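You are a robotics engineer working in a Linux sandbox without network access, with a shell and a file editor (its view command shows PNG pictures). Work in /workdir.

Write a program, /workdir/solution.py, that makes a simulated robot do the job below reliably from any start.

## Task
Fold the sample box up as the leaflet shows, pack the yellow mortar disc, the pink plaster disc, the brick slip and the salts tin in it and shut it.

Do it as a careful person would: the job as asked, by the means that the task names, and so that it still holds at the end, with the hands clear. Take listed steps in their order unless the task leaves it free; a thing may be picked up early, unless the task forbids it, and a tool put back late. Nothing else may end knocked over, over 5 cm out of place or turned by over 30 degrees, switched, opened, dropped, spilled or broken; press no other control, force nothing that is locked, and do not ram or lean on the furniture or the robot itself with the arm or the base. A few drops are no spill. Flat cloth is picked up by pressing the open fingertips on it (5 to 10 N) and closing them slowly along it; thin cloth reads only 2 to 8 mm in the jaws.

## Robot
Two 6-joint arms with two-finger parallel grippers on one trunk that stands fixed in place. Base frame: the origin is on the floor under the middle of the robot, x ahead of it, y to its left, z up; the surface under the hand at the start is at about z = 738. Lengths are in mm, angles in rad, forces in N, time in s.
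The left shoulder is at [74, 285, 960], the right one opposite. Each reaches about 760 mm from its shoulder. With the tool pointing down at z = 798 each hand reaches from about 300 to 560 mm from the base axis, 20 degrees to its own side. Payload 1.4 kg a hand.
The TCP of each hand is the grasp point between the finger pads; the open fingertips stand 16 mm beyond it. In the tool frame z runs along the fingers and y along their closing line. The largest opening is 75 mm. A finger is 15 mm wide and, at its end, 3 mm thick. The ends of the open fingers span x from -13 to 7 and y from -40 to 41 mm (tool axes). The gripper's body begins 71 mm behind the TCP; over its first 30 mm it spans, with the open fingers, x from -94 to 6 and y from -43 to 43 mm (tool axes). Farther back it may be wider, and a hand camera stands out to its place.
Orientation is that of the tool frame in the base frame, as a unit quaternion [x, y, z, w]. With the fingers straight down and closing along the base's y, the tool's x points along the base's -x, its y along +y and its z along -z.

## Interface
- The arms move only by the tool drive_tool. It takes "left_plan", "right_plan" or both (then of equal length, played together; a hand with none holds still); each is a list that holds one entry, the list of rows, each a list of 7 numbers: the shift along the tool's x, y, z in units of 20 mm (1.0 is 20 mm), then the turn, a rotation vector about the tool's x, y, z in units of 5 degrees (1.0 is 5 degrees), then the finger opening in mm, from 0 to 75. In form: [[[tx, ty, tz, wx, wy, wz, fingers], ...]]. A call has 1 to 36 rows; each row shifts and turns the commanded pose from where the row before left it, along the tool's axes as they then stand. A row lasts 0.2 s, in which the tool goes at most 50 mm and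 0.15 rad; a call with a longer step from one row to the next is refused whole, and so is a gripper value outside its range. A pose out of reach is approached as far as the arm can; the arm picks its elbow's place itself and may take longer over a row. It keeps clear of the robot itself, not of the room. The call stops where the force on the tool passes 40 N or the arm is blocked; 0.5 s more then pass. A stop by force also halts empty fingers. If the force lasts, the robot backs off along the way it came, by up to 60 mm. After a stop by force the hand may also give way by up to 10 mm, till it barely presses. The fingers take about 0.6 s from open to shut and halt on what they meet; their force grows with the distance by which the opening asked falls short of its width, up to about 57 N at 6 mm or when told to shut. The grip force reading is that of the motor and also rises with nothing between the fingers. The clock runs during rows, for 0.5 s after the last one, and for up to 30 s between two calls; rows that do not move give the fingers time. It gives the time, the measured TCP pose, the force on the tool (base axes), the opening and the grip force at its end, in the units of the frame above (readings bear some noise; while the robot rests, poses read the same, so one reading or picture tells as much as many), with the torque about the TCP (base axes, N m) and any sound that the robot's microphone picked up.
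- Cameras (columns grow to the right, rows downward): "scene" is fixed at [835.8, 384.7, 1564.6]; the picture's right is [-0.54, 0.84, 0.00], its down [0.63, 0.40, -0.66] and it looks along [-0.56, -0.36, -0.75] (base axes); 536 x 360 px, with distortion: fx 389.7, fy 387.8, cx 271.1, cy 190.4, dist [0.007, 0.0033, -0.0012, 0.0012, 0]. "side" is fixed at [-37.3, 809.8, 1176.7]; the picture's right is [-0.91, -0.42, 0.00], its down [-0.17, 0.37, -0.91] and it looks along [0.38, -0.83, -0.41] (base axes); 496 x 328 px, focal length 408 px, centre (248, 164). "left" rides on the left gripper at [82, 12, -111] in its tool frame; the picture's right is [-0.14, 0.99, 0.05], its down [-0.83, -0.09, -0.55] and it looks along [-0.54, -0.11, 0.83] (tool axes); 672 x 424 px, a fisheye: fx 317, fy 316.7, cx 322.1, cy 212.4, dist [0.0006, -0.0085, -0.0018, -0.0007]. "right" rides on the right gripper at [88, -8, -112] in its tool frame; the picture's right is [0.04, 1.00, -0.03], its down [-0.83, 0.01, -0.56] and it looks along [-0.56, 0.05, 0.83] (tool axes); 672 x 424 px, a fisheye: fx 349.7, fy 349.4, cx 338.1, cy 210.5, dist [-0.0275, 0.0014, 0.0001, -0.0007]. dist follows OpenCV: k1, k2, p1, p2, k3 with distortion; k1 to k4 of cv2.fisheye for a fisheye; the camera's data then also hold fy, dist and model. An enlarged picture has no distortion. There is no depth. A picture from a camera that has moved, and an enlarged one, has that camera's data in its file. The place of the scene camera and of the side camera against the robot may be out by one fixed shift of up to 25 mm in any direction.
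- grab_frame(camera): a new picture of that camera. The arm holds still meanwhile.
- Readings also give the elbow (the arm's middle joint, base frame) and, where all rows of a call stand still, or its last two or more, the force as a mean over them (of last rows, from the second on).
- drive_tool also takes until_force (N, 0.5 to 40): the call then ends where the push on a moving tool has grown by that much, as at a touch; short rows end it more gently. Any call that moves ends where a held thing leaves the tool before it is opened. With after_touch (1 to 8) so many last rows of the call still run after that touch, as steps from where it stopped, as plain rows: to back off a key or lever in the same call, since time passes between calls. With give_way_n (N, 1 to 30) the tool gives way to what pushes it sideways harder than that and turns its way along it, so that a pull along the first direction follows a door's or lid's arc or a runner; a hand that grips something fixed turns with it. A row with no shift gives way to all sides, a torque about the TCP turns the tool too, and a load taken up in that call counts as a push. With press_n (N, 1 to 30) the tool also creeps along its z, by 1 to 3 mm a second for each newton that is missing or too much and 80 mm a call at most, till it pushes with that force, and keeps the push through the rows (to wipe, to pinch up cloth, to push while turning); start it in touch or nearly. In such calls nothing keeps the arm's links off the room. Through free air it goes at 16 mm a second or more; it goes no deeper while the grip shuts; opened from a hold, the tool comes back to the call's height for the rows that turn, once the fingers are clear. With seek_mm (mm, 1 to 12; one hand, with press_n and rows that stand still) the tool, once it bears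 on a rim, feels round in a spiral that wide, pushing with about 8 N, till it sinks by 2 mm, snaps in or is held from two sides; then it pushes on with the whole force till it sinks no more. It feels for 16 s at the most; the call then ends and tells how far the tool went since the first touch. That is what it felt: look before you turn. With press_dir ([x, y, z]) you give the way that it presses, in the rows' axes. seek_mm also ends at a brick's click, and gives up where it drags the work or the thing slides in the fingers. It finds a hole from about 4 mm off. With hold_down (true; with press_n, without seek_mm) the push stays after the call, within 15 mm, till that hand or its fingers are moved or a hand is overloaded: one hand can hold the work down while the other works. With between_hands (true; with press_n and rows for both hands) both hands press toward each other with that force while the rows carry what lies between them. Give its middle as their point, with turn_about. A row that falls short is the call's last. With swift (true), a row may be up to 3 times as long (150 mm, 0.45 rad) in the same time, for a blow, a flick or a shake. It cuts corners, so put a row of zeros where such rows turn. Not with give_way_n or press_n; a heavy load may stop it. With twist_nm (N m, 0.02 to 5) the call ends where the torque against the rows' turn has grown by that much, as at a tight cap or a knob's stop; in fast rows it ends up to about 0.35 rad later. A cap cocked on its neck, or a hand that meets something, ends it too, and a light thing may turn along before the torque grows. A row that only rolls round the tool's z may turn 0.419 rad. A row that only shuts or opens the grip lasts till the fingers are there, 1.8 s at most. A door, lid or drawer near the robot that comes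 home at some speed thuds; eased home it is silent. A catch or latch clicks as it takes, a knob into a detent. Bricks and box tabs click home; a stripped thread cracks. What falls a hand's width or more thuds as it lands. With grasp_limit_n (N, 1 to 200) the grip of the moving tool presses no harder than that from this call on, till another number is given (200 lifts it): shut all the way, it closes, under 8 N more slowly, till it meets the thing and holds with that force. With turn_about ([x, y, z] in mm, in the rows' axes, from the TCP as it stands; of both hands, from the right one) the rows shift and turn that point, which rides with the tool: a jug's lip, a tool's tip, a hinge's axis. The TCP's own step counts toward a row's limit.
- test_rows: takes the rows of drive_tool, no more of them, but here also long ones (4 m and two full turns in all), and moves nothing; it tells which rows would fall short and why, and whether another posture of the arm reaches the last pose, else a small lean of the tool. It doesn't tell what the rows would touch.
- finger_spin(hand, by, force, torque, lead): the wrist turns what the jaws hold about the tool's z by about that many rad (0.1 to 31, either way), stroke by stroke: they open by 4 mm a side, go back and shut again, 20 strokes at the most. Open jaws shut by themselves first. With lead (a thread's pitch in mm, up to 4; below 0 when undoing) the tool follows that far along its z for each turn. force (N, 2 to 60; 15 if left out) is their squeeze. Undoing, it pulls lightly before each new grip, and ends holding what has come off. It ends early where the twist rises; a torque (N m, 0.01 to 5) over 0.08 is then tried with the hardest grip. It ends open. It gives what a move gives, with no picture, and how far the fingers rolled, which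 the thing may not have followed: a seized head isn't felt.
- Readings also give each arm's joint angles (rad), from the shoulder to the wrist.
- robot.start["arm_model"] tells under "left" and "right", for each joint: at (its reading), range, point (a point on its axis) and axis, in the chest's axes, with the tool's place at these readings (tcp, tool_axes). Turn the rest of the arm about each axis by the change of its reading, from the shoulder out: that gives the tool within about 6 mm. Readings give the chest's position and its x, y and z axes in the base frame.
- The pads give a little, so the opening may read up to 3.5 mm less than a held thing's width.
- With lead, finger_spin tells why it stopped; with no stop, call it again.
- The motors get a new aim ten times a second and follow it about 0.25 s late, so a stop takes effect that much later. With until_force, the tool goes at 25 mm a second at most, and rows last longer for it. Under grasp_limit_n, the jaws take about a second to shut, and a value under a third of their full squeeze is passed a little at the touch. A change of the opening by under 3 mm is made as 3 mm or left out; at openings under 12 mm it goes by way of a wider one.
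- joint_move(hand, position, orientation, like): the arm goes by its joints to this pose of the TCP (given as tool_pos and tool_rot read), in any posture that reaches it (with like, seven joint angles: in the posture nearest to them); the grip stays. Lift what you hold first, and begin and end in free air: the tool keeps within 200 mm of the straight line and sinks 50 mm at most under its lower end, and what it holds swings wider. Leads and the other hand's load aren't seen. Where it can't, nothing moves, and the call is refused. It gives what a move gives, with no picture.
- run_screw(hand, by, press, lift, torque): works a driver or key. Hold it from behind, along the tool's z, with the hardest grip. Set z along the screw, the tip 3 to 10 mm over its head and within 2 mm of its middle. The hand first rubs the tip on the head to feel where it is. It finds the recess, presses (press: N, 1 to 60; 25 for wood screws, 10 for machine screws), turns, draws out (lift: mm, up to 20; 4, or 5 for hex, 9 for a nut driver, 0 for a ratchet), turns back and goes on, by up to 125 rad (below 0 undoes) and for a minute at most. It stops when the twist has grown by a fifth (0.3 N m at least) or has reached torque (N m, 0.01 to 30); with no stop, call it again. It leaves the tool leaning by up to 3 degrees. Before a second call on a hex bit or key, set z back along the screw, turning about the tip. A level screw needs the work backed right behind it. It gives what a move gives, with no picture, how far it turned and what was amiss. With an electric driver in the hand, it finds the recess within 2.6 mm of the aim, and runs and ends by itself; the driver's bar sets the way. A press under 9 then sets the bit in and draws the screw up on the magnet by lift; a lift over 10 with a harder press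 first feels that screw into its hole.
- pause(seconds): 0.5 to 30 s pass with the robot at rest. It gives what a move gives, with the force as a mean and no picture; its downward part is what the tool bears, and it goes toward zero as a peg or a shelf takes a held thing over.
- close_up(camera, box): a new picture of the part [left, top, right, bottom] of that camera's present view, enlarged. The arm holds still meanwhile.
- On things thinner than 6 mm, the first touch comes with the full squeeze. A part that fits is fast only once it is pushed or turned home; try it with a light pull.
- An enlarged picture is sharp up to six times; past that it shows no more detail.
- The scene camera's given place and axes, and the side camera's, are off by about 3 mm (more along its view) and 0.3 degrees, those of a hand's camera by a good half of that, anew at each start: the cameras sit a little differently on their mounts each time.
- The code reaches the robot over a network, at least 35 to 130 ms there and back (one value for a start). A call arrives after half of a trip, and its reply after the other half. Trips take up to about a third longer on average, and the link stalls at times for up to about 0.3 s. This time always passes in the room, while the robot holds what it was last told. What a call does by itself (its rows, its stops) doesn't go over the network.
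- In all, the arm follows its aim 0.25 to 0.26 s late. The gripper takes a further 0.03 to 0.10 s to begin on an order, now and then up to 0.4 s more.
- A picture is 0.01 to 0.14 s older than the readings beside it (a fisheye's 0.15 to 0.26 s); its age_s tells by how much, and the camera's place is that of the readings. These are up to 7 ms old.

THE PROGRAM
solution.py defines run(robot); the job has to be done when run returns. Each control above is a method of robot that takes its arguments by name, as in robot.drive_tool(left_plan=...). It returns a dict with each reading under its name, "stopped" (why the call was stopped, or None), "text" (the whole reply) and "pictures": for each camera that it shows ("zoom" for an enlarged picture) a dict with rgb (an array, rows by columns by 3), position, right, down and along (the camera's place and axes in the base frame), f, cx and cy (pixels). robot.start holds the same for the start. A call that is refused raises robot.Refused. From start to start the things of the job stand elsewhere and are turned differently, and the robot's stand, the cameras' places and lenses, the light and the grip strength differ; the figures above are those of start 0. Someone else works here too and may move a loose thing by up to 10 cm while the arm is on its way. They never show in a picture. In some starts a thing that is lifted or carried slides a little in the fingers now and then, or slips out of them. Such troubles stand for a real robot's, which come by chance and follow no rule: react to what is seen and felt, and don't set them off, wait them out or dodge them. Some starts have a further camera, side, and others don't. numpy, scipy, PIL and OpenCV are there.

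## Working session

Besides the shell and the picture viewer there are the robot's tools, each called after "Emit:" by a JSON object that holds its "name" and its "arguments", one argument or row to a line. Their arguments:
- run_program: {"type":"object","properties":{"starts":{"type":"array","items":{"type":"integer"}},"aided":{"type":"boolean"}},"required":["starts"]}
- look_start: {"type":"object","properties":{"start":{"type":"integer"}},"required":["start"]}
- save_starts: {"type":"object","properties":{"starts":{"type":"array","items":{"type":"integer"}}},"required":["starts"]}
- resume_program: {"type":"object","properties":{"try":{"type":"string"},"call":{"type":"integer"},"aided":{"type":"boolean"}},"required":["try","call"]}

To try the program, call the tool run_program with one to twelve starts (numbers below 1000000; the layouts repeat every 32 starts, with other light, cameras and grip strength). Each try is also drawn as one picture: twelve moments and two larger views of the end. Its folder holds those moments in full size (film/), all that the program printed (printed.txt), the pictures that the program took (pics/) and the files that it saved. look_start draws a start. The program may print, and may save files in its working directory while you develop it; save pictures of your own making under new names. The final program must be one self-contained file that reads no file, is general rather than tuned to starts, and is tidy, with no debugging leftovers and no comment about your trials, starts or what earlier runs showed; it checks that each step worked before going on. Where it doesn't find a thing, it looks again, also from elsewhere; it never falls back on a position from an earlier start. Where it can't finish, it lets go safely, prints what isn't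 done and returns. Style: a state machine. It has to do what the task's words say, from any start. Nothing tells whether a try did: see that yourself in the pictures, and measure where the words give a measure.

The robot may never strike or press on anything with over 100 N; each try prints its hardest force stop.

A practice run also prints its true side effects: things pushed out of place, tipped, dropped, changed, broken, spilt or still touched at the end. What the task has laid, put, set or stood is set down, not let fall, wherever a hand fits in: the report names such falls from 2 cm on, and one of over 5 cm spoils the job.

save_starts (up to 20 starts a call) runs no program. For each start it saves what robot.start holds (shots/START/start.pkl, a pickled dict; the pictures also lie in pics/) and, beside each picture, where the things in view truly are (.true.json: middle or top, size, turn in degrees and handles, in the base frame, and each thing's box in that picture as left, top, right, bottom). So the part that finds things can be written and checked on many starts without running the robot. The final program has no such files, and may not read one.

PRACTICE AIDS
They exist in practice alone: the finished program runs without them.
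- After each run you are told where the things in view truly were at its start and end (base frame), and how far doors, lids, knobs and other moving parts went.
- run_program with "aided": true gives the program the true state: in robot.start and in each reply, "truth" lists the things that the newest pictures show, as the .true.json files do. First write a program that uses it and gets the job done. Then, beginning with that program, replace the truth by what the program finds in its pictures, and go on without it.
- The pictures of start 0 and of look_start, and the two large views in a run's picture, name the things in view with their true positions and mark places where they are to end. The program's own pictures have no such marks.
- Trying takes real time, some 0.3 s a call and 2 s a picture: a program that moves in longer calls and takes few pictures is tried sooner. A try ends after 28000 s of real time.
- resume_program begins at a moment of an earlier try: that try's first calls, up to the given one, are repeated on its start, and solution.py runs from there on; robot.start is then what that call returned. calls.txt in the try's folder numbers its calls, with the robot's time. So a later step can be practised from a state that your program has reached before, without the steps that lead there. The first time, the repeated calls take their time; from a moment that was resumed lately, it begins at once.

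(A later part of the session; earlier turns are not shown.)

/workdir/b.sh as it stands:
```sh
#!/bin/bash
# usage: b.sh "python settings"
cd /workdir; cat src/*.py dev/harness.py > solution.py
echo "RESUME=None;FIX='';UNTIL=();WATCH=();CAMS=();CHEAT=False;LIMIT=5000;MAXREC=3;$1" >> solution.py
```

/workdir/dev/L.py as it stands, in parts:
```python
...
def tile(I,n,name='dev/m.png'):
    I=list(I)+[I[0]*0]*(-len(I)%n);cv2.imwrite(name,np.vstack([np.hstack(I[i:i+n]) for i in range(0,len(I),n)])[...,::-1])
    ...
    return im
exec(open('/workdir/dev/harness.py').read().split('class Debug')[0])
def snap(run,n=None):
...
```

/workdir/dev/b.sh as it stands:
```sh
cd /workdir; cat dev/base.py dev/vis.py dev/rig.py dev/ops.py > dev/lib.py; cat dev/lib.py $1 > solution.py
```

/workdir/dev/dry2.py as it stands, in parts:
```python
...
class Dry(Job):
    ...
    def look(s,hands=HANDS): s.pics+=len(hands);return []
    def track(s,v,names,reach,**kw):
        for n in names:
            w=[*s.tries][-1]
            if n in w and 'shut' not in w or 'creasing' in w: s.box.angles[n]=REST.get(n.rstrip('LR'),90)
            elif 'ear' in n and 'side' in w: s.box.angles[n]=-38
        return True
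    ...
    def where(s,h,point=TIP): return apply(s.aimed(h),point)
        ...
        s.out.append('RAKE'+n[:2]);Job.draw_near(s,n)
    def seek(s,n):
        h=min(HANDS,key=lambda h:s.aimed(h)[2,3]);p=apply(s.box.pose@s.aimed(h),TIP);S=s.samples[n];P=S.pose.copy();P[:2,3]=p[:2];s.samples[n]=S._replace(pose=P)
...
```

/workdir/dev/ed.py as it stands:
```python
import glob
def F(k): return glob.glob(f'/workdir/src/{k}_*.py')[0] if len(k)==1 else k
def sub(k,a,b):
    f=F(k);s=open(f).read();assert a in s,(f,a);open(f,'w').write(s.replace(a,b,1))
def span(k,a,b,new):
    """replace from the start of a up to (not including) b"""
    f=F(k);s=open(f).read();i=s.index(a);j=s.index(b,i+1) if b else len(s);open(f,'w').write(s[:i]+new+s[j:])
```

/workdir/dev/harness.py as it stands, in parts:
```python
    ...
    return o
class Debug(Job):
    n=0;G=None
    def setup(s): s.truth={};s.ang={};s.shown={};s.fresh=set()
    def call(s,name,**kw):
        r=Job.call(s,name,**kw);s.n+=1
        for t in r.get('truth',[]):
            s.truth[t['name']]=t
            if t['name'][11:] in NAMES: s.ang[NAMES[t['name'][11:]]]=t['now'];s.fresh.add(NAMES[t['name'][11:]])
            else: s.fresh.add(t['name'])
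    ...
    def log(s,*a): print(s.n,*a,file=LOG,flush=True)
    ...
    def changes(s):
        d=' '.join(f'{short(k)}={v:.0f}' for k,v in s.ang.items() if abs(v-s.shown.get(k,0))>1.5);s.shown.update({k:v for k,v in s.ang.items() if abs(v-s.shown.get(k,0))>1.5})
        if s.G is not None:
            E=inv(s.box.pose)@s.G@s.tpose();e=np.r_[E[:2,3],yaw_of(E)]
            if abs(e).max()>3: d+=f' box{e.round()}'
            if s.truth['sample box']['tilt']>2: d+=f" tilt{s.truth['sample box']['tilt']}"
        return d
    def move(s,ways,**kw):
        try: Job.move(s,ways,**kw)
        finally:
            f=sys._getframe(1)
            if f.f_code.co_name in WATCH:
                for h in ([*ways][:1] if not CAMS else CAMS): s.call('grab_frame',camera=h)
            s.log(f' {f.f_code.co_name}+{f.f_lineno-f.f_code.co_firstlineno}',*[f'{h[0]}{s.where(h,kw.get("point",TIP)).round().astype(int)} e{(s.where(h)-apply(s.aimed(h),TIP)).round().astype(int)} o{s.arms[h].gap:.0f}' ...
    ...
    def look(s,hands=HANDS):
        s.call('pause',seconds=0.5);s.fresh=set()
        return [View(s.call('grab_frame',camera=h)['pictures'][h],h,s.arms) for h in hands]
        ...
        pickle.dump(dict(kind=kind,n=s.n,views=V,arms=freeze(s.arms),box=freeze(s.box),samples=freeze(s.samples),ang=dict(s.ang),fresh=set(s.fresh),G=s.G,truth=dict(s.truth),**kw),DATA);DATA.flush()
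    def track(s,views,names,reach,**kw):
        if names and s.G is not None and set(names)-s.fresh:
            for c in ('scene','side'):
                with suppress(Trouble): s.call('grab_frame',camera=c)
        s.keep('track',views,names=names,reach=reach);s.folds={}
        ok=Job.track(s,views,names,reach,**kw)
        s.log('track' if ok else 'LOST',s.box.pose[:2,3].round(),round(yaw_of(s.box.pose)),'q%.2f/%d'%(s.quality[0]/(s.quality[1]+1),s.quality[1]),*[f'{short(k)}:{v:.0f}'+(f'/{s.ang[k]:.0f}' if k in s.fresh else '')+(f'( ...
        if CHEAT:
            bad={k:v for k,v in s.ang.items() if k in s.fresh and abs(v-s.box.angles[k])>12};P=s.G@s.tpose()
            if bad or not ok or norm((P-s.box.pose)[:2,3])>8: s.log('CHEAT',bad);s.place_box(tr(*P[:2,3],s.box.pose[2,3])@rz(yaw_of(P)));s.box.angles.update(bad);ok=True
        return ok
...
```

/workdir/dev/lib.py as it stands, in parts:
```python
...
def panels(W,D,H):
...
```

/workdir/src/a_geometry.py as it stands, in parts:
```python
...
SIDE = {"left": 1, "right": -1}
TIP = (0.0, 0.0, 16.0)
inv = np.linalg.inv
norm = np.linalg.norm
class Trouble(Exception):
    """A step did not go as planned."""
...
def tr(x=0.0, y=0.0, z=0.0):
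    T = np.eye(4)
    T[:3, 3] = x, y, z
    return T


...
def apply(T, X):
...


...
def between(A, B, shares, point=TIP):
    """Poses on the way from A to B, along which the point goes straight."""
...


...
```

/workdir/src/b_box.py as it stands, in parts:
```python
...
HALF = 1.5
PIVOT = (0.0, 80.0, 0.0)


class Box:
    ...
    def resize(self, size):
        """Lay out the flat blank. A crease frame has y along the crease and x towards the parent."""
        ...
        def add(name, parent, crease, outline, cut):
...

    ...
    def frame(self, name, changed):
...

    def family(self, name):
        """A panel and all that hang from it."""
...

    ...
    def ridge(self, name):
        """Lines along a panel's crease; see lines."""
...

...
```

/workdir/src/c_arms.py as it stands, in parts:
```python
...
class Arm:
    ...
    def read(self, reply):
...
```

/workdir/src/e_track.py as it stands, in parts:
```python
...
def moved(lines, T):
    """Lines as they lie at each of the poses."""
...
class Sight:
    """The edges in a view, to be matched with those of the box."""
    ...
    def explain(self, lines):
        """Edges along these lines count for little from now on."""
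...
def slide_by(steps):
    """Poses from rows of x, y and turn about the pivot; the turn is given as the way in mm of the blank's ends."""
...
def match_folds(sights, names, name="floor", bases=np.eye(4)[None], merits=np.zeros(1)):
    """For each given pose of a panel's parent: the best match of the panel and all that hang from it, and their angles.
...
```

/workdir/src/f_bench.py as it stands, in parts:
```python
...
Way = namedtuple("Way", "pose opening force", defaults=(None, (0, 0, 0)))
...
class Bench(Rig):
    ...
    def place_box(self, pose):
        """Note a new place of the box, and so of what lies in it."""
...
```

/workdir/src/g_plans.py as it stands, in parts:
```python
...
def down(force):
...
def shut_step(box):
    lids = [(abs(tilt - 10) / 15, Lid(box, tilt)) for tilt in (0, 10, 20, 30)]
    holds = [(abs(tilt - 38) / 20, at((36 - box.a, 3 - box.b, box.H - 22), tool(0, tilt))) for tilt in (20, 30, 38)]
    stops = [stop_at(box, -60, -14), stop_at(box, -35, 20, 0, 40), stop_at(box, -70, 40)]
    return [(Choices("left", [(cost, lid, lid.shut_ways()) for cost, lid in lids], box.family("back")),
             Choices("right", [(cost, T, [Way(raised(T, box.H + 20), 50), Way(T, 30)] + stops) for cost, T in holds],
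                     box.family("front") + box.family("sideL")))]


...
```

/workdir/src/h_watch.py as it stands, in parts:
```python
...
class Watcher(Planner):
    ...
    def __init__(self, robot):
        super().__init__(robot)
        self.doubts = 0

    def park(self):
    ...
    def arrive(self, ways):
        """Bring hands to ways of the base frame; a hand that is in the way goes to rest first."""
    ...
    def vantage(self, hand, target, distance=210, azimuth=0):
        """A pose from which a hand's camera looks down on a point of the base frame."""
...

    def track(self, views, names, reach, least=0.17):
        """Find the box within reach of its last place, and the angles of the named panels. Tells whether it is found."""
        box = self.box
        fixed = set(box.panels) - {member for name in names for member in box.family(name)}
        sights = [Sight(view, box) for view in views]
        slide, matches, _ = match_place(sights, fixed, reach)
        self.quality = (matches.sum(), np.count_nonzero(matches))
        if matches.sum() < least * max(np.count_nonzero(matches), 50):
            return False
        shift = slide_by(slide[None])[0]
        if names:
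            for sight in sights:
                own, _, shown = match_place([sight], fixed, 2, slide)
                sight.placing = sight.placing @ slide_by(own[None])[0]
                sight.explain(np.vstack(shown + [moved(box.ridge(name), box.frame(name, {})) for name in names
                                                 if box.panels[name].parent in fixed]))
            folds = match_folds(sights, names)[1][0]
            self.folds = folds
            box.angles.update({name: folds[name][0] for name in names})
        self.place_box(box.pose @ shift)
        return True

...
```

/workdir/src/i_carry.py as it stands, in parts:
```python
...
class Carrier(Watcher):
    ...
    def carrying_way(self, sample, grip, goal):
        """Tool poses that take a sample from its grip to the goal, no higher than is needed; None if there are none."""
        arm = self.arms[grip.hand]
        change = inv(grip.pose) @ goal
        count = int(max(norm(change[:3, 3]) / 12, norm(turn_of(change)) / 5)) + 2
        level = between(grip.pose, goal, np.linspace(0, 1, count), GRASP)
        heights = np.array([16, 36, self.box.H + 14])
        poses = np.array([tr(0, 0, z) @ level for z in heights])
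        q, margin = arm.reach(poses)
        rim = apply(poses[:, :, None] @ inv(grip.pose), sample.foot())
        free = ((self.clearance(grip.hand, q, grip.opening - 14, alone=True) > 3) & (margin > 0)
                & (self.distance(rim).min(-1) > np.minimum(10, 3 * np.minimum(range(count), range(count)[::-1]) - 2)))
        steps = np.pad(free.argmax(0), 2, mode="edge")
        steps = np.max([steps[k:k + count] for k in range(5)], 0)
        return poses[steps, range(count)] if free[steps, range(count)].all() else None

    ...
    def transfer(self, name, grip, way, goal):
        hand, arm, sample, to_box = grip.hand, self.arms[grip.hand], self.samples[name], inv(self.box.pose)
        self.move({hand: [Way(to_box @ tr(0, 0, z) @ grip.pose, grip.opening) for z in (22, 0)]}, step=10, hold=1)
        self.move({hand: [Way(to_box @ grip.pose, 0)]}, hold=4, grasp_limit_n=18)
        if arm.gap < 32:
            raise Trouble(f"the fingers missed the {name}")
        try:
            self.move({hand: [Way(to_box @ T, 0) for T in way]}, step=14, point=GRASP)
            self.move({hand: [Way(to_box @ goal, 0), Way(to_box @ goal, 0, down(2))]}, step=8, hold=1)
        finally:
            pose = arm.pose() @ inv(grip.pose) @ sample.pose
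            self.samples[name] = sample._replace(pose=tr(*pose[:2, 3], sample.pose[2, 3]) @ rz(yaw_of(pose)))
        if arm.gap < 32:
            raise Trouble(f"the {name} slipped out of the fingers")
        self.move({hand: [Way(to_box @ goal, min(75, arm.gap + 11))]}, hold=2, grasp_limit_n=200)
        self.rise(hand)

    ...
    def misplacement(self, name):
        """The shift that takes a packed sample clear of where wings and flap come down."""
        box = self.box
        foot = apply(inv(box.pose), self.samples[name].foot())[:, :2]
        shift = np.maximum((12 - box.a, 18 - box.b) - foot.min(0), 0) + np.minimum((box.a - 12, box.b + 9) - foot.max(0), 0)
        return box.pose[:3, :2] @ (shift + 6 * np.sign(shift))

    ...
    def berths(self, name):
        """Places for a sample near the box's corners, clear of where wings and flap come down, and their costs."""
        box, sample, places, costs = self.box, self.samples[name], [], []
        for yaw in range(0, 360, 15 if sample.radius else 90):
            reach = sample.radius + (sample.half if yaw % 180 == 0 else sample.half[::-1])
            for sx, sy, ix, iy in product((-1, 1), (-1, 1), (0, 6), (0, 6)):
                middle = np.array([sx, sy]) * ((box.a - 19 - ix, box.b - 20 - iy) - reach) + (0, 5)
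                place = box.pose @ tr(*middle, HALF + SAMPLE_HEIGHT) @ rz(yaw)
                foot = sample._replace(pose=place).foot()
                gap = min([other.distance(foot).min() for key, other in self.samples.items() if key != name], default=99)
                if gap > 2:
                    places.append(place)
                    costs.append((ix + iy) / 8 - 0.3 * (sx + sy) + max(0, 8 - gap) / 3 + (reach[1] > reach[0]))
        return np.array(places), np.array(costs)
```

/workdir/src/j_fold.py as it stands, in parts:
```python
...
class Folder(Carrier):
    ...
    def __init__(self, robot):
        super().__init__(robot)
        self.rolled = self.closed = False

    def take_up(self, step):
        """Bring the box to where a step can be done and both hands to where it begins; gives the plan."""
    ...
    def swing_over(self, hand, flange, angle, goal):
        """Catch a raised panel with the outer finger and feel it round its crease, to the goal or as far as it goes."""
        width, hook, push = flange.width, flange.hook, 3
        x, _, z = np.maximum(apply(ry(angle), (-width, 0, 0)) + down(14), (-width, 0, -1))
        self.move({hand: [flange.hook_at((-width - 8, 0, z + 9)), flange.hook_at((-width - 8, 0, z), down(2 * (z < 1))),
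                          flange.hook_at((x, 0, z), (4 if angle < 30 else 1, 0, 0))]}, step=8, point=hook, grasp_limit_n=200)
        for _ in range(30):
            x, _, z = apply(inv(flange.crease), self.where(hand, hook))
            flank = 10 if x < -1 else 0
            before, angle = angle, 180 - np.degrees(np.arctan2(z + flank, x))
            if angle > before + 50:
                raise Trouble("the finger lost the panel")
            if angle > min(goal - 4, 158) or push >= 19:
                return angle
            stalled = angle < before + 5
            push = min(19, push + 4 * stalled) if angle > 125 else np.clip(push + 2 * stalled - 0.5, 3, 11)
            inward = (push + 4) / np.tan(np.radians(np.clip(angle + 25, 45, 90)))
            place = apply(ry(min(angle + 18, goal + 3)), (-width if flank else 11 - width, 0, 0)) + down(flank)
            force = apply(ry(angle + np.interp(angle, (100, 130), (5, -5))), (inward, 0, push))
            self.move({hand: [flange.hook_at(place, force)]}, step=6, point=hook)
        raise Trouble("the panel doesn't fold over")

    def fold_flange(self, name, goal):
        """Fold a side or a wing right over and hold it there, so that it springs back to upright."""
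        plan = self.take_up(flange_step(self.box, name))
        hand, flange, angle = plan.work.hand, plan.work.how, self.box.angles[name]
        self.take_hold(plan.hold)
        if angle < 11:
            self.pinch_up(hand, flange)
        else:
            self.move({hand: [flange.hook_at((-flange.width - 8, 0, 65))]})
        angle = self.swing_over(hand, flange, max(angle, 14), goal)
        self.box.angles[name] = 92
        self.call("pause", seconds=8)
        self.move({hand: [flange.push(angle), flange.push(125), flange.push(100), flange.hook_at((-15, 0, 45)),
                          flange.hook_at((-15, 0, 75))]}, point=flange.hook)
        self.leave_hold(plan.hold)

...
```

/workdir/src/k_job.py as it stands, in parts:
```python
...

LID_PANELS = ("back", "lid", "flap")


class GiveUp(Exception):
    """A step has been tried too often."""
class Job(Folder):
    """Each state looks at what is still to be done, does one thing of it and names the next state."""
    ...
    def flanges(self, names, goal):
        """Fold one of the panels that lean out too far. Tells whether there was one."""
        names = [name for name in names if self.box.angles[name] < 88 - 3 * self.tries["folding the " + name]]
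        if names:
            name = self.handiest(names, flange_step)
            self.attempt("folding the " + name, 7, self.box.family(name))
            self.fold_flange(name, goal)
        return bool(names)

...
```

View /workdir/dev/m.png

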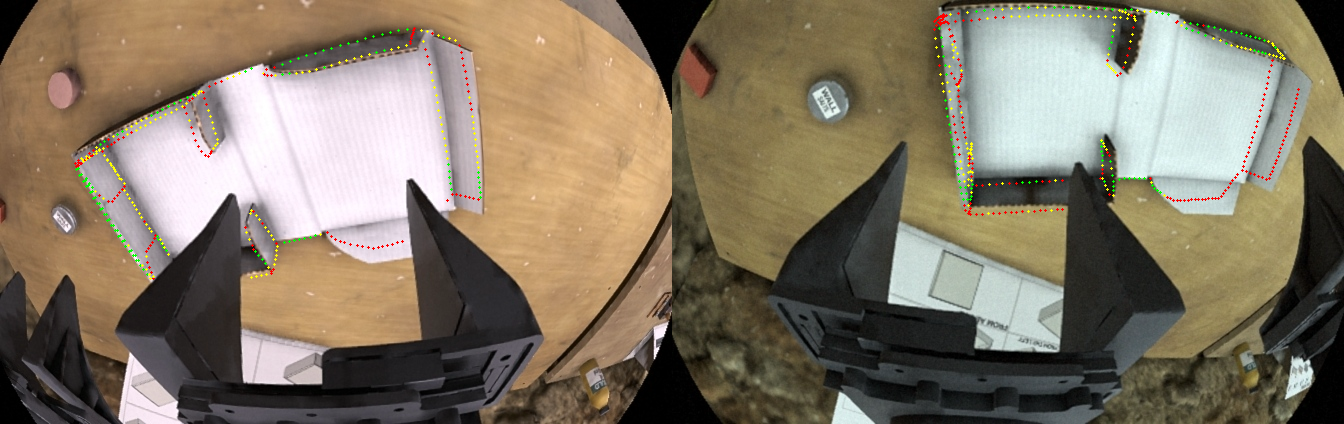

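```bash
cd /workdir; python3 - <<'EOF'
import sys; sys.path.insert(0,'/workdir/dev')
from ed import *
# carrying
sub('i','heights = np.array([16, 36, self.box.H + 14])','heights = np.array([20, 42, self.box.H + 26])')
sub('i','np.minimum(10, 3 * np.minimum','np.minimum(16, 3 * np.minimum')
sub('i','''            self.move({hand: [Way(to_box @ goal, 0), Way(to_box @ goal, 0, down(2))]}, step=8, hold=1)
''','''            self.move({hand: [Way(to_box @ tr(0, 0, 26) @ goal, 0)]}, step=10)
            lag = np.clip(apply(to_box @ goal, TIP) - self.where(hand), -6, 6)
            goal = self.box.pose @ tr(*lag[:2]) @ to_box @ goal
            self.move({hand: [Way(to_box @ goal, 0), Way(to_box @ goal, 0, down(2))]}, step=8, hold=1)
''')
sub('i','product((-1, 1), (-1, 1), (0, 6), (0, 6))','product((-1, 1), (-1, 1), (-3, 0, 6), (0, 6))')
sub('i','box.a - 19 - ix','box.a - 24 - ix')
sub('i','costs.append((ix + iy) / 8','costs.append(max(ix / 8, -ix) + iy / 8')
sub('i','(12 - box.a, 18 - box.b)','(18 - box.a, 18 - box.b)')
sub('i','(box.a - 12, box.b + 9)','(box.a - 18, box.b + 9)')
sub('g','''box.family("front") + box.family("sideL")))]''','''box.family("front") + box.family("sideL") + box.family("back")))]''')
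# watching
sub('k','LID_PANELS = ("back", "lid", "flap")\n\n\n','')
sub('b','PIVOT = (0.0, 80.0, 0.0)\n','PIVOT = (0.0, 80.0, 0.0)\nLID_PANELS = ("back", "lid", "flap")\n')
span('h','    def track(self','    def seek','''    def locate(self, sights, names, reach, least=0.17, start=(0, 0, 0)):
        """The slide that takes the named panels to where the sights show them, or None."""
        slide, matches, _ = match_place(sights, names, reach, start)
        return slide if matches.sum() > least * max(np.count_nonzero(matches), 50) else None

    def track(self, views, names, reach, along=0):
        """Find the box within reach of a place, and the angles of the named panels. Tells whether it is found."""
        box = self.box
        fixed = set(box.panels) - {member for name in names for member in box.family(name)}
        sights = [Sight(view, box) for view in views]
        slide = self.locate(sights, fixed, reach, start=(0, along, 0))
        if slide is None:
            return False
        if names:
            for sight in sights:
                own, _, shown = match_place([sight], fixed, 2, slide)
                sight.placing = sight.placing @ slide_by(own[None])[0]
                sight.explain(np.vstack(shown + [moved(box.ridge(name), box.frame(name, {})) for name in names
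                                                 if box.panels[name].parent in fixed]))
            folds = match_folds(sights, names)[1][0]
            box.angles.update({name: folds[name][0] for name in names if name in folds})
        self.place_box(box.pose @ slide_by(slide[None])[0])
        return True

    def observe(self, names=(), reach=20):
        """Look at the box with both hands: where it lies, and how far the named panels are folded.

        Once the back wall is creased, the lid may hover above the table, so it is measured every time.
        """
        box = self.box
        names = sorted({*names, *(LID_PANELS[:2] if box.angles["flap"] > 42 else ())})
        for azimuth, distance, along in ((0, 210, 0), (40, 210, 0), (20, 280, 0), (0, 230, 170), (0, 230, -170)):
            ys = {"left": max(170, apply(box.frame("lid", {}), (0, box.f + 40, 0))[1]), "right": -50}
            self.arrive({hand: self.vantage(hand, apply(box.pose, (0, y + along, 0)), distance, -SIDE[hand] * azimuth)
                         for hand, y in ys.items()})
            views = self.look()
            if self.track(views, names, reach, along) or self.track(views, names, 120, along):
                return views
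        raise Trouble("the box isn't found")

    def glance(self):
        """Make sure, from where the hands are, that the box still lies where it was seen.

        This view is a poor one, so it raises no doubt twice in a row: a full look has come in between.
        """
        slide = self.locate([Sight(view, self.box) for view in self.look()], self.box.panels, 16, least=0.09)
        self.doubted = not self.doubted and (slide is None or norm(slide[:2]) > 11)
        if self.doubted:
            raise Trouble("the box isn't where it was")

''')
sub('h','self.doubts = 0\n','self.doubted = False\n')
# folding
sub('j','''        for _ in range(30):
            x, _, z = apply(inv(flange.crease)''','''        for count in range(30):
            x, _, z = apply(inv(flange.crease)''')
sub('j','if angle > before + 50:','if count > 1 and angle > before + 50:')
sub('j','if angle < 11:','if angle < 22:')
sub('j','''max(angle, 14), goal)
''','''np.clip(angle, 14, 70), goal)
        self.creased.add(name)
''')
sub('j','''        self.rolled = self.closed = False
''','''        self.rolled = self.closed = False
        self.creased = set()
''')
sub('k','''        names = [name for name in names if self.box.angles[name] < 88 - 3 * self.tries["folding the " + name]]
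''','''        names = [name for name in names
                 if name not in self.creased or self.box.angles[name] < 88 - 3 * self.tries["folding the " + name]]
''')
H='/workdir/dev/harness.py'
sub(H,'def track(s,views,names,reach,**kw):','def locate(s,sights,names,reach,**kw):\n        r=Job.locate(s,sights,names,reach,**kw);s.quality=LAST["q"]\n        if reach==16: s.log("glance",None if r is None else r.round(),"q%.2f"%(s.quality[0]/(s.quality[1]+1)),s.changes())\n        return r\n    def track(s,views,names,reach,along=0):')
sub(H,'Job.track(s,views,names,reach,**kw)','Job.track(s,views,names,reach,along);s.folds=LAST.pop("f",{})')
sub(H,'class Debug(Job):','''LAST={}
def _spy(f,k,g):
    def h(*a): r=f(*a);LAST[k]=g(r);return r
    return h
match_place=_spy(match_place,'q',lambda r:(r[1].sum(),np.count_nonzero(r[1])));match_folds=_spy(match_folds,'f',lambda r:r[1][0])
class Debug(Job):''')
sub('/workdir/dev/dry2.py','def track(s,v,names,reach,**kw):','def glance(s): pass\n    def track(s,v,names,reach,along=0):')
EOF
F='leave_hold\|rise+\|let_go\|pinch_up+\(18\|20\)\|=== recover'; for s in 14 19 22; do grep size runs/077_start$s/log.txt | tail -1 | cut -c1-50; done; echo "## 14"; grep -v "$F" runs/077_start14/log.txt | awk '/=== shut/{c++} c==1' | head -18 | cut -c1-130;  echo "## 19"; grep -v "$F" runs/077_start19/log.txt | awk '/=== front/{c++} c>=1' | head -34 | cut -c1-150; echo "## 22"; grep -v "$F" runs/077_start22/log.txt | awk '/=== front/{c++} c>=1' | head -26 | cut -c1-150
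```

```text
54 size [175.2 197.9  51.3   9.    3.2] [528.  276
72 size [182.7 197.2  51.4   8.6   3.7] [511.5  48
72 size [179.7 197.   55.2   8.5   0.9] [455.1 193
## 14
614 === shut t=1182 real=1182
614 plan 5.0 left [510. -49.] 8 here 0s
619 track [510. -49.] 8 q0.27/524 flap:62/47 | 
620  take_hold+3 r[-51 -97  28] e[ 0 -1 -2] o9 
621  raise_lid+3 l[ -1 385   9] e[-1 -2 -3] o0 
622  raise_lid+4 l[ 10 173 222] e[ 7  2 16] o0 lid=12 flap=60 box[ 3. -9. -1.]
623  raise_lid+6 l[  2 134 111] e[ 2  1 -1] o0 back=31 lid=61 box[ 3. -9. -1.]
624  raise_lid+6 l[  4 102 108] e[4 2 0] o0 back=45 lid=65 box[ 3. -9. -1.]
625  raise_lid+6 l[  4  84 142] e[4 1 2] o0 lid=67 box[ 3. -9. -1.]
626  raise_lid+6 l[  1  60 161] e[1 4 0] o0  box[ 3. -9. -1.]
627  raise_lid+6 l[  2  85 174] e[ 2 -1  2] o0  box[ 3. -9. -1.]
630  block_front+1 r[  -1 -110   34] e[-1 -7 -3] o0  box[ 4. -6. -1.]
631  raise_lid+9 l[  8 -18 106] e[ 8 -2  9] o0 wingL=107 lid=93 wingR=120 box[ 10. -10.  -4.]
632  hook_flap+6 r[   2 -135   74] e[ 2 -1  3] o0 wingR=118 box[10. -1. -4.]
633  hook_flap+8 r[ -4 -71  40] e[-4  6 -2] o0 flap=75 box[10. -1. -4.]
634  tuck_flap+9 l[  7 -15  94] e[7 2 2] o0 r[ -6 -79  39] e[-6  1 -4] o0 wingL=104 lid=97 flap=73 wingR=114 box[10. -1. -4.]
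635  tuck_flap+9 l[  7 -17  91] e[7 3 8] o0 r[ -5 -81  39] e[-5 -1 -5] o0 flap=71 wingR=112 box[10. -1. -4.]
636  tuck_flap+9 l[  8 -18  91] e[ 8  3 16] o0 r[ -5 -83  39] e[-5 -3 -4] o0 inner=97 box[11. -3. -4.]
## 19
303 === front t=595 real=587
303 plan 2.4 right [434.  99.] -10 here 0s
308 track [434.  99.] -10 q0.37/477 | 
309  take_hold+5 l[-4 83 -3] e[-4 -1 -5] o0 
310  pinch_up+8 r[  -1 -173    0] e[-1 -4  0] o70 
311  pinch_up+10 r[  -2 -169    0] e[-2 -4  0] o60 
312  pinch_up+15 r[  -2 -159    1] e[-2 -5 -1] o55 top=4 inner=5
313  pinch_up+15 r[  -1 -160    2] e[-1 -6 -1] o52 top=7 inner=11
314  pinch_up+15 r[  -2 -163    8] e[ -2 -11   4] o42 top=3 inner=38
317  roll_front+13 r[   3 -204    0] e[3 1 3] o75 
318  roll_front+16 r[   2 -198   21] e[2 4 3] o75 front=4 top=5 inner=23
319  roll_front+16 r[   3 -181   48] e[3 8 4] o75 front=15 top=11 inner=32
320  roll_front+16 r[   2 -169   67] e[2 4 2] o75 front=28
321  roll_front+16 r[   1 -143   88] e[1 2 1] o75 front=47 inner=29
322  roll_front+16 r[   1 -119   97] e[1 4 2] o75 front=63 top=8 inner=27
323  roll_front+17 r[  -2 -219   91] e[-2 -2 -1] o74 front=28 top=1 inner=16
324  roll_front+18 r[  -1 -214   40] e[-1 -3 -1] o40 
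325  roll_front+19 r[  -1 -113   77] e[ -1 -12  -6] o40 front=74 top=5 inner=22
326  roll_front+20 r[ -1 -76  64] e[ -1 -11   5] o39 front=91 top=40 inner=35
327  roll_front+21 r[  4 -58  37] e[ 4  3 14] o40 top=85 inner=34
328  roll_front+24 r[  4 -84  16] e[ 4  0 -2] o32 feL=92 top=97 inner=52 feR=92
330  roll_front+24 r[  2 -89   4] e[0 0 0] o27 feL=90 front=88 top=83 inner=77 feR=90
!! While locking the front wall: stopped in row 2 (right hand): the held thing left the tool; the commanded pose is now the measured one
341 track [408. 113.] -13 q0.34/677 front:54/51(20) top:0/52(23) inner:94/42(24) | front=51 top=52 inner=42
341 === front t=666 real=670
341 plan 2.1 right [415.  50.] -10 MOVE 0s
346 track [409. 113.] -13 q0.29/532 top:0/52 inner:94/42 | 
347  take_hold+3 l[-93  -1  21] e[-2 -1 -2] o2 
348  slide+5 l[-72 -64  21] e[-2  0 -2] o2  box[ 19. -59.   4.]
349  slide+7 l[-71 -64  22] e[-1  0 -2] o30  box[ 19. -59.   4.]
357 track [413.  52.] -10 q0.46/377 top:0/52 inner:94/42 sideL:90/90(39) sideR:92(40) | 
357 plan 3.8 right [413.  52.] -10 here 0s
362 track [414.  53.] -10 q0.29/455 top:0/52 inner:94/42 | 
363  take_hold+5 l[-33  43   0] e[-3 -2 -5] o0 
## 22
273 === front t=535 real=554
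273 plan 3.8 right [394. 128.] 0 here 0s
278 track [396. 128.] 0 q0.36/401 | 
279  take_hold+5 l[-33  46   4] e[-3  1 -1] o0 
280  pinch_up+8 r[  -3 -174   -1] e[-3  1 -2] o74 
281  pinch_up+10 r[  -2 -170   -1] e[-2  0 -1] o68 
282  pinch_up+15 r[  -3 -156    1] e[-3  2 -2] o58 top=4 inner=4
283  pinch_up+15 r[  -2 -160    3] e[-2 -3  0] o57 top=7 inner=9
284  pinch_up+15 r[  -3 -164    6] e[-3 -9  2] o47 top=1 inner=38
!! While locking the front wall: stopped in row 2 (right hand): the force on the tool passed its limit at 46 N (the readings are from after the stop);
298 track [396. 130.] 1 q0.42/602 front:2/-0(50) top:0/0(42) inner:12(42) | 
298 === front t=574 real=592
298 plan 2.7 right [396. 130.] 1 here 0s
303 track [397. 130.] 1 q0.37/413 | 
304  take_hold+5 l[-33  46   4] e[-3  1 -1] o0 
305  pinch_up+8 r[  -4 -176   -3] e[-4 -1 -3] o74 
306  pinch_up+10 r[  -5 -172   -3] e[-5 -2 -3] o68 
307  pinch_up+15 r[  -5 -155    1] e[-5  3 -2] o56 inner=21
308  pinch_up+15 r[  -4 -162    3] e[-4 -4  0] o53 inner=31
309  pinch_up+15 r[   2 -162    8] e[0 0 0] o49 inner=21
!! While locking the front wall: stopped in row 10 (right hand): the force on the tool passed its limit at 46 N (the readings are from after the stop)
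322 track [401. 136.] 2 q0.41/605 front:2/0(49) top:0/0(41) inner:18(40) | 
322 === front t=611 real=628
322 plan 2.4 right [401. 136.] 2 here 0s
327 track [402. 136.] 2 q0.34/379 | 
328  take_hold+5 l[-33  45   4] e[-3  0  0] o0 
```

```bash
cd /workdir; grep -h -B1 "passed its limit\|blocked" runs/07[27]_*/log.txt runs/069*/log.txt | grep -v "^--" | cut -c1-100 | sed 's/!! While//; s/the force on the tool passed its limit//' | paste - - | cut -c1-170; F='leave_hold\|rise+\|let_go\|pinch_up+\(18\|20\)\|=== recover\|plan\|take_hold'; grep -v "$F" runs/077_start22/log.txt | awk '/=== front/{c++} c>=3' | head -24 | cut -c1-120; ./b.sh "RESUME=('077_start14',614);UNTIL=('shut',)
def EXP(j):
    plan=j.take_up(shut_step(j.box));lid=plan.work.how;j.take_hold(plan.hold);j.move({'left':[lid.behind(12)]},grasp_limit_n=200)
    for b in (7,15,30,45,60,70):
        j.move({'left':[lid.carry(b)]},step=12)
        if b>40: j.call('close_up',camera='scene',box=[120,60,400,260])
        a=j.arms['left'];j.log(a.motors,a.command-a.motors)"
```

```text
552  rise+6 r[ -48 -403   53] e[0 0 0] o56 	 packing the samples: stopped in row 5 (right hand): the arm was blocked; the commanded pose
91  rise+6 r[ 229 -498   75] e[-2  0 -1] o57 	 folding the sides: stopped in row 14 (right hand): the arm was blocked; the commanded pose 
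103  pinch_up+15 r[-104  -13    9] e[0 0 0] o33 sideL=14	 folding the sides: stopped in row 10 (right hand):  a
187  pinch_up+15 l[91 20  2] e[0 0 0] o23 sideR=10	 folding the sides: stopped in row 9 (right hand):  at
315  take_hold+5 l[-2 45  6] e[0 0 0] o0 	 locking the front wall: stopped in row 6 (left hand): the force on the tool passed its limi
191  pinch_up+15 l[99 18  4] e[0 0 0] o21 sideR=13	 folding the sides: stopped in row 10 (left hand):  at
415  pinch_up+15 l[-99 267   4] e[0 0 0] o46 wingL=7	 folding the wings: stopped in row 5 (left hand):  at 
98  pinch_up+18 l[-89  15   9] e[0 0 0] o74 sideL=14	 folding the sides: stopped in row 3 (left hand):  at 
170  pinch_up+15 l[90 19  4] e[0 0 0] o20 sideR=15	 folding the sides: stopped in row 10 (left hand):  at
285  pinch_up+18 r[   7 -158    9] e[0 0 0] o74 inner=14 sideR=92 feR=118	 locking the front wall: stopped in row 2 (right hand): the force on the tool passed its lim
309  pinch_up+15 r[   2 -162    8] e[0 0 0] o49 inner=21	 locking the front wall: stopped in row 10 (right hand): the force on the tool passed its li
213  pinch_up+18 l[101  14   8] e[0 0 0] o75 sideR=18	!! sides: stopped in row 3 (right hand):  at 41 N (the reading
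397  roll_front+26 r[  6 -92  51] e[0 0 0] o0 top=64 feL=93 feR=92	!! front: stopped in row 9 (right hand):  at 42 N (the reading
322 === front t=611 real=628
327 track [402. 136.] 2 q0.34/379 | 
329  pinch_up+8 r[  -6 -177   -3] e[-6 -2 -3] o75 
330  pinch_up+10 r[  -6 -173   -2] e[-6 -3 -3] o68 
331  pinch_up+15 r[  -7 -155   -1] e[-6  2 -4] o54 inner=29
332  pinch_up+15 r[  -5 -163    0] e[-5 -6 -3] o48 inner=38
333  pinch_up+15 r[  -5 -165   11] e[-5 -9  6] o41 inner=65
336  roll_front+13 r[   6 -202    4] e[ 5 11  7] o75 
337  roll_front+16 r[   6 -191   24] e[ 5 18  6] o75 front=7 top=4 inner=40
338  roll_front+16 r[   5 -175   50] e[ 4 19  3] o75 front=15 top=7 inner=48
339  roll_front+16 r[   2 -172   71] e[2 6 0] o75 front=20
340  roll_front+16 r[   6 -134   98] e[ 6 13  6] o75 front=4 top=-0 inner=30
341  roll_front+16 r[   3 -109  109] e[ 3 15  7] o75 
342  roll_front+17 r[  -1 -225   96] e[-1  1 -4] o75 
343  roll_front+18 r[   0 -221   41] e[-1 -1 -3] o43 
344  roll_front+19 r[   0 -102   88] e[ 0 -1 -2] o43 
345  roll_front+20 r[  0 -61  63] e[ 0  0 -1] o43 
346  roll_front+21 r[  1 -50  24] e[1 7 0] o43 
347  roll_front+24 r[ -8 -85   3] e[ -8  -3 -15] o35 
348  roll_front+24 r[ -8 -84   3] e[-8  0 -8] o31 
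349  roll_front+24 r[ -7 -85   4] e[-7  4 -6] o23 
350  roll_front+24 r[ -3 -94   8] e[-3  0 -2] o0 
351  roll_front+24 r[ -3 -94   8] e[-3  0 -2] o0 
352  roll_front+29 r[ -4 -95   9] e[-4 -1 -3] o55 
```

Emit:
{"name": "resume_program", "arguments": {
  "try": "077_start14",
  "call": 614,
  "aided": true
}}

```text
start 14: the program ran to its end; ended at 1205 s after 16 calls; force stops 0; side effects: post box front is still touched; post box inner is still touched; post box lid is still touched; picture: runs/078_start14/film.png
truly, at the start (base frame, mm): sample box middle [530.0, 278.0, 739.0], turned 51.0 degrees; yellow mortar disc middle [547.0, -6.0, 747.0], turned -93.0 degrees; sample box inside top [529.0, 279.0, 740.0], turned 51.0 degrees; pink plaster disc middle [451.0, -127.0, 747.0], turned -64.0 degrees; brick slip middle [642.0, -121.0, 747.0], turned -8.0 degrees; salts tin middle [555.0, -326.0, 747.0], turned -88.0 degrees; sample box left back ear middle [362.0, 268.0, 739.0], turned to 0.0 degrees (shut 90.0, open 0.0); sample box left side middle [459.0, 190.0, 739.0], turned to 0.0 degrees (shut 90.0, open 0.0); sample box left lid wing middle [272.0, 353.0, 739.0], turned to 0.0 degrees (shut 90.0, open 0.0); sample box back wall middle [433.0, 357.0, 739.0], turned to -0.0 degrees (shut 90.0, open 0.0); sample box left front ear middle [555.0, 113.0, 739.0], turned to -0.0 degrees (shut 90.0, open 0.0); sample box lid middle [339.0, 432.0, 739.0], turned to -0.0 degrees (shut 90.0, open 0.0); sample box front wall middle [628.0, 200.0, 739.0], turned to -0.0 degrees (shut 90.0, open 0.0); sample box wall top middle [651.0, 182.0, 739.0], turned to -0.0 degrees (shut 90.0, open 0.0); sample box right back ear middle [504.0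, 445.0, 739.0], turned to 0.0 degrees (shut 90.0, open 0.0); sample box right side middle [601.0, 367.0, 739.0], turned to -0.0 degrees (shut 90.0, open 0.0)
truly, at the end (base frame, mm): sample box middle [518.0, -56.0, 739.0], turned 7.0 degrees; yellow mortar disc middle [557.0, -102.0, 750.0], turned -88.0 degrees; sample box inside top [518.0, -54.0, 740.0], turned 7.0 degrees; pink plaster disc middle [546.0, 9.0, 750.0], turned -58.0 degrees; brick slip middle [473.0, 4.0, 750.0], turned 8.0 degrees; salts tin middle [475.0, -112.0, 750.0], turned -82.0 degrees; sample box left front ear middle [470.0, -159.0, 765.0], turned to 90.0 degrees (shut 90.0, open 0.0); sample box lid flap middle [497.0, 107.0, 979.0], turned to 61.0 degrees (shut 90.0, open 0.0); sample box wall top middle [530.0, -151.0, 791.0], turned to 81.4 degrees (shut 90.0, open 0.0); sample box inner wall middle [530.0, -148.0, 766.0], turned to 99.0 degrees (shut 90.0, open 0.0); sample box front wall middle [531.0, -154.0, 765.0], turned to 90.4 degrees (shut 90.0, open 0.0); sample box left side middle [431.0, -67.0, 765.0], turned to 88.8 degrees (shut 90.0, open 0.0); sample box lid middle [499.0, 94.0, 874.0], turned to 12.1 degrees (shut 90.0, open 0.0); sample box right front ear middle [590.0, -144.0, 764.0], turned to 89.9 degrees (shut 90.0, open 0.0); sample box right lid wing middle [579.0, 87.0, 883.0], turned to 102.6 degrees (shut 90.0, open 0.0); sample box left lid wing middle [421.0, 66.0, 883.0], turned to 96.1 degrees (shut 90.0, open 0.0)
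truly, parts that move: sample box left back ear turns from 90 (shut) to 0 (open) degrees: 0 at the start, -77.7 to 172 on the way, 95.3 at the end; sample box left side turns from 90 (shut) to 0 (open) degrees: 0 at the start, 0 to 160.5 on the way, 88.8 at the end; sample box left lid wing turns from 90 (shut) to 0 (open) degrees: 0 at the start, 0 to 161.2 on the way, 96.1 at the end; sample box back wall turns from 90 (shut) to 0 (open) degrees: -0 at the start, -0.5 to 76.6 on the way, 0.8 at the end; sample box left front ear turns from 90 (shut) to 0 (open) degrees: -0 at the start, -77.9 to 172 on the way, 90 at the end; sample box lid turns from 90 (shut) to 0 (open) degrees: -0 at the start, -1.8 to 12.1 on the way, 12.1 at the end; sample box front wall turns from 90 (shut) to 0 (open) degrees: -0 at the start, -0.1 to 90.7 on the way, 90.4 at the end; sample box wall top turns from 90 (shut) to 0 (open) degrees: -0 at the start, -0.3 to 98.1 on the way, 81.4 at the end
630 shut real=30 {}
```

```bash
cd /workdir; cut -c1-130 runs/078_start14/log.txt; grep -n "^LOW\|^HIGH" src/a_geometry.py; python3 - <<'EOF'
exec(open('/workdir/dev/L.py').read())
tile([cv2.resize(cv2.imread(f)[...,::-1],(500,357)) for f in sorted(glob.glob('runs/078_start14/pics/*zoom*.png'))],3)
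EOF
```

```text
614 plan 5.0 left [510. -49.] 8 here 0s
619 glance [ 0. -0.  0.] q0.27 
620  take_hold+3 r[-51 -97  27] e[ 0 -1 -2] o9 
621  EXP+1 l[ -1 386   9] e[-1 -2 -3] o0 
622  EXP+3 l[  7 337   4] e[ 3 12 -6] o0 lid=-2 flap=61 box[ 2. -3.  0.]
622 [ 15.1  51.2   5.3  26.2 -42.5   0.9] [-1.2 -1.4  0.9 -0.3 -1.2 -0.8]
623  EXP+3 l[  8 332  38] e[ 5 13 -5] o0  box[ 2. -5.  0.]
623 [ 14.4  45.9   5.9  29.6 -42.2  -0.4] [-1.3 -1.   0.4  1.1 -1.4 -0.7]
624  EXP+3 l[ 11 309  99] e[ 7 14 -2] o0 lid=2 box[ 3. -8. -1.]
624 [ 11.2  37.7   4.6  35.4 -41.4  -5.1] [-1.3 -0.6 -0.2  1.  -1.7 -0.5]
625  EXP+3 l[ 12 270 156] e[ 8 12  6] o0 lid=6 box[ 3. -9. -1.]
626 [  6.3  31.5   1.7  39.4 -41.4 -12.3] [-1.6 -0.1  0.1  0.4 -0.5 -0.3]
627  EXP+3 l[ 11 212 204] e[ 7  3 16] o0 lid=12 box[ 3. -9. -1.]
628 [ -1.   28.2  -2.5  40.  -40.9 -21.6] [-1.   0.5  0.2  1.   1.1  0.4]
629  EXP+3 l[ 10 172 222] e[ 7  1 16] o0  box[ 3. -9. -1.]
630 [ -6.1  28.1  -5.7  39.  -39.2 -27.4] [-0.8  1.3 -0.2  0.9  1.4  0.3]
630 END {'beL': 95, 'sideL': 89, 'wingL': 96, 'back': 1, 'feL': 90, 'lid': 12, 'front': 90, 'top': 81, 'beR': 94, 'sideR': 92, 'fl
!! 630 shut real=30 {}
114:LOW = np.array([-147.8, -88.0, -88.0, -88.0, -88.0, -118.0])
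115:HIGH = np.array([147.8, 118.0, 85.0, 88.0, 88.0, 118.0])
```

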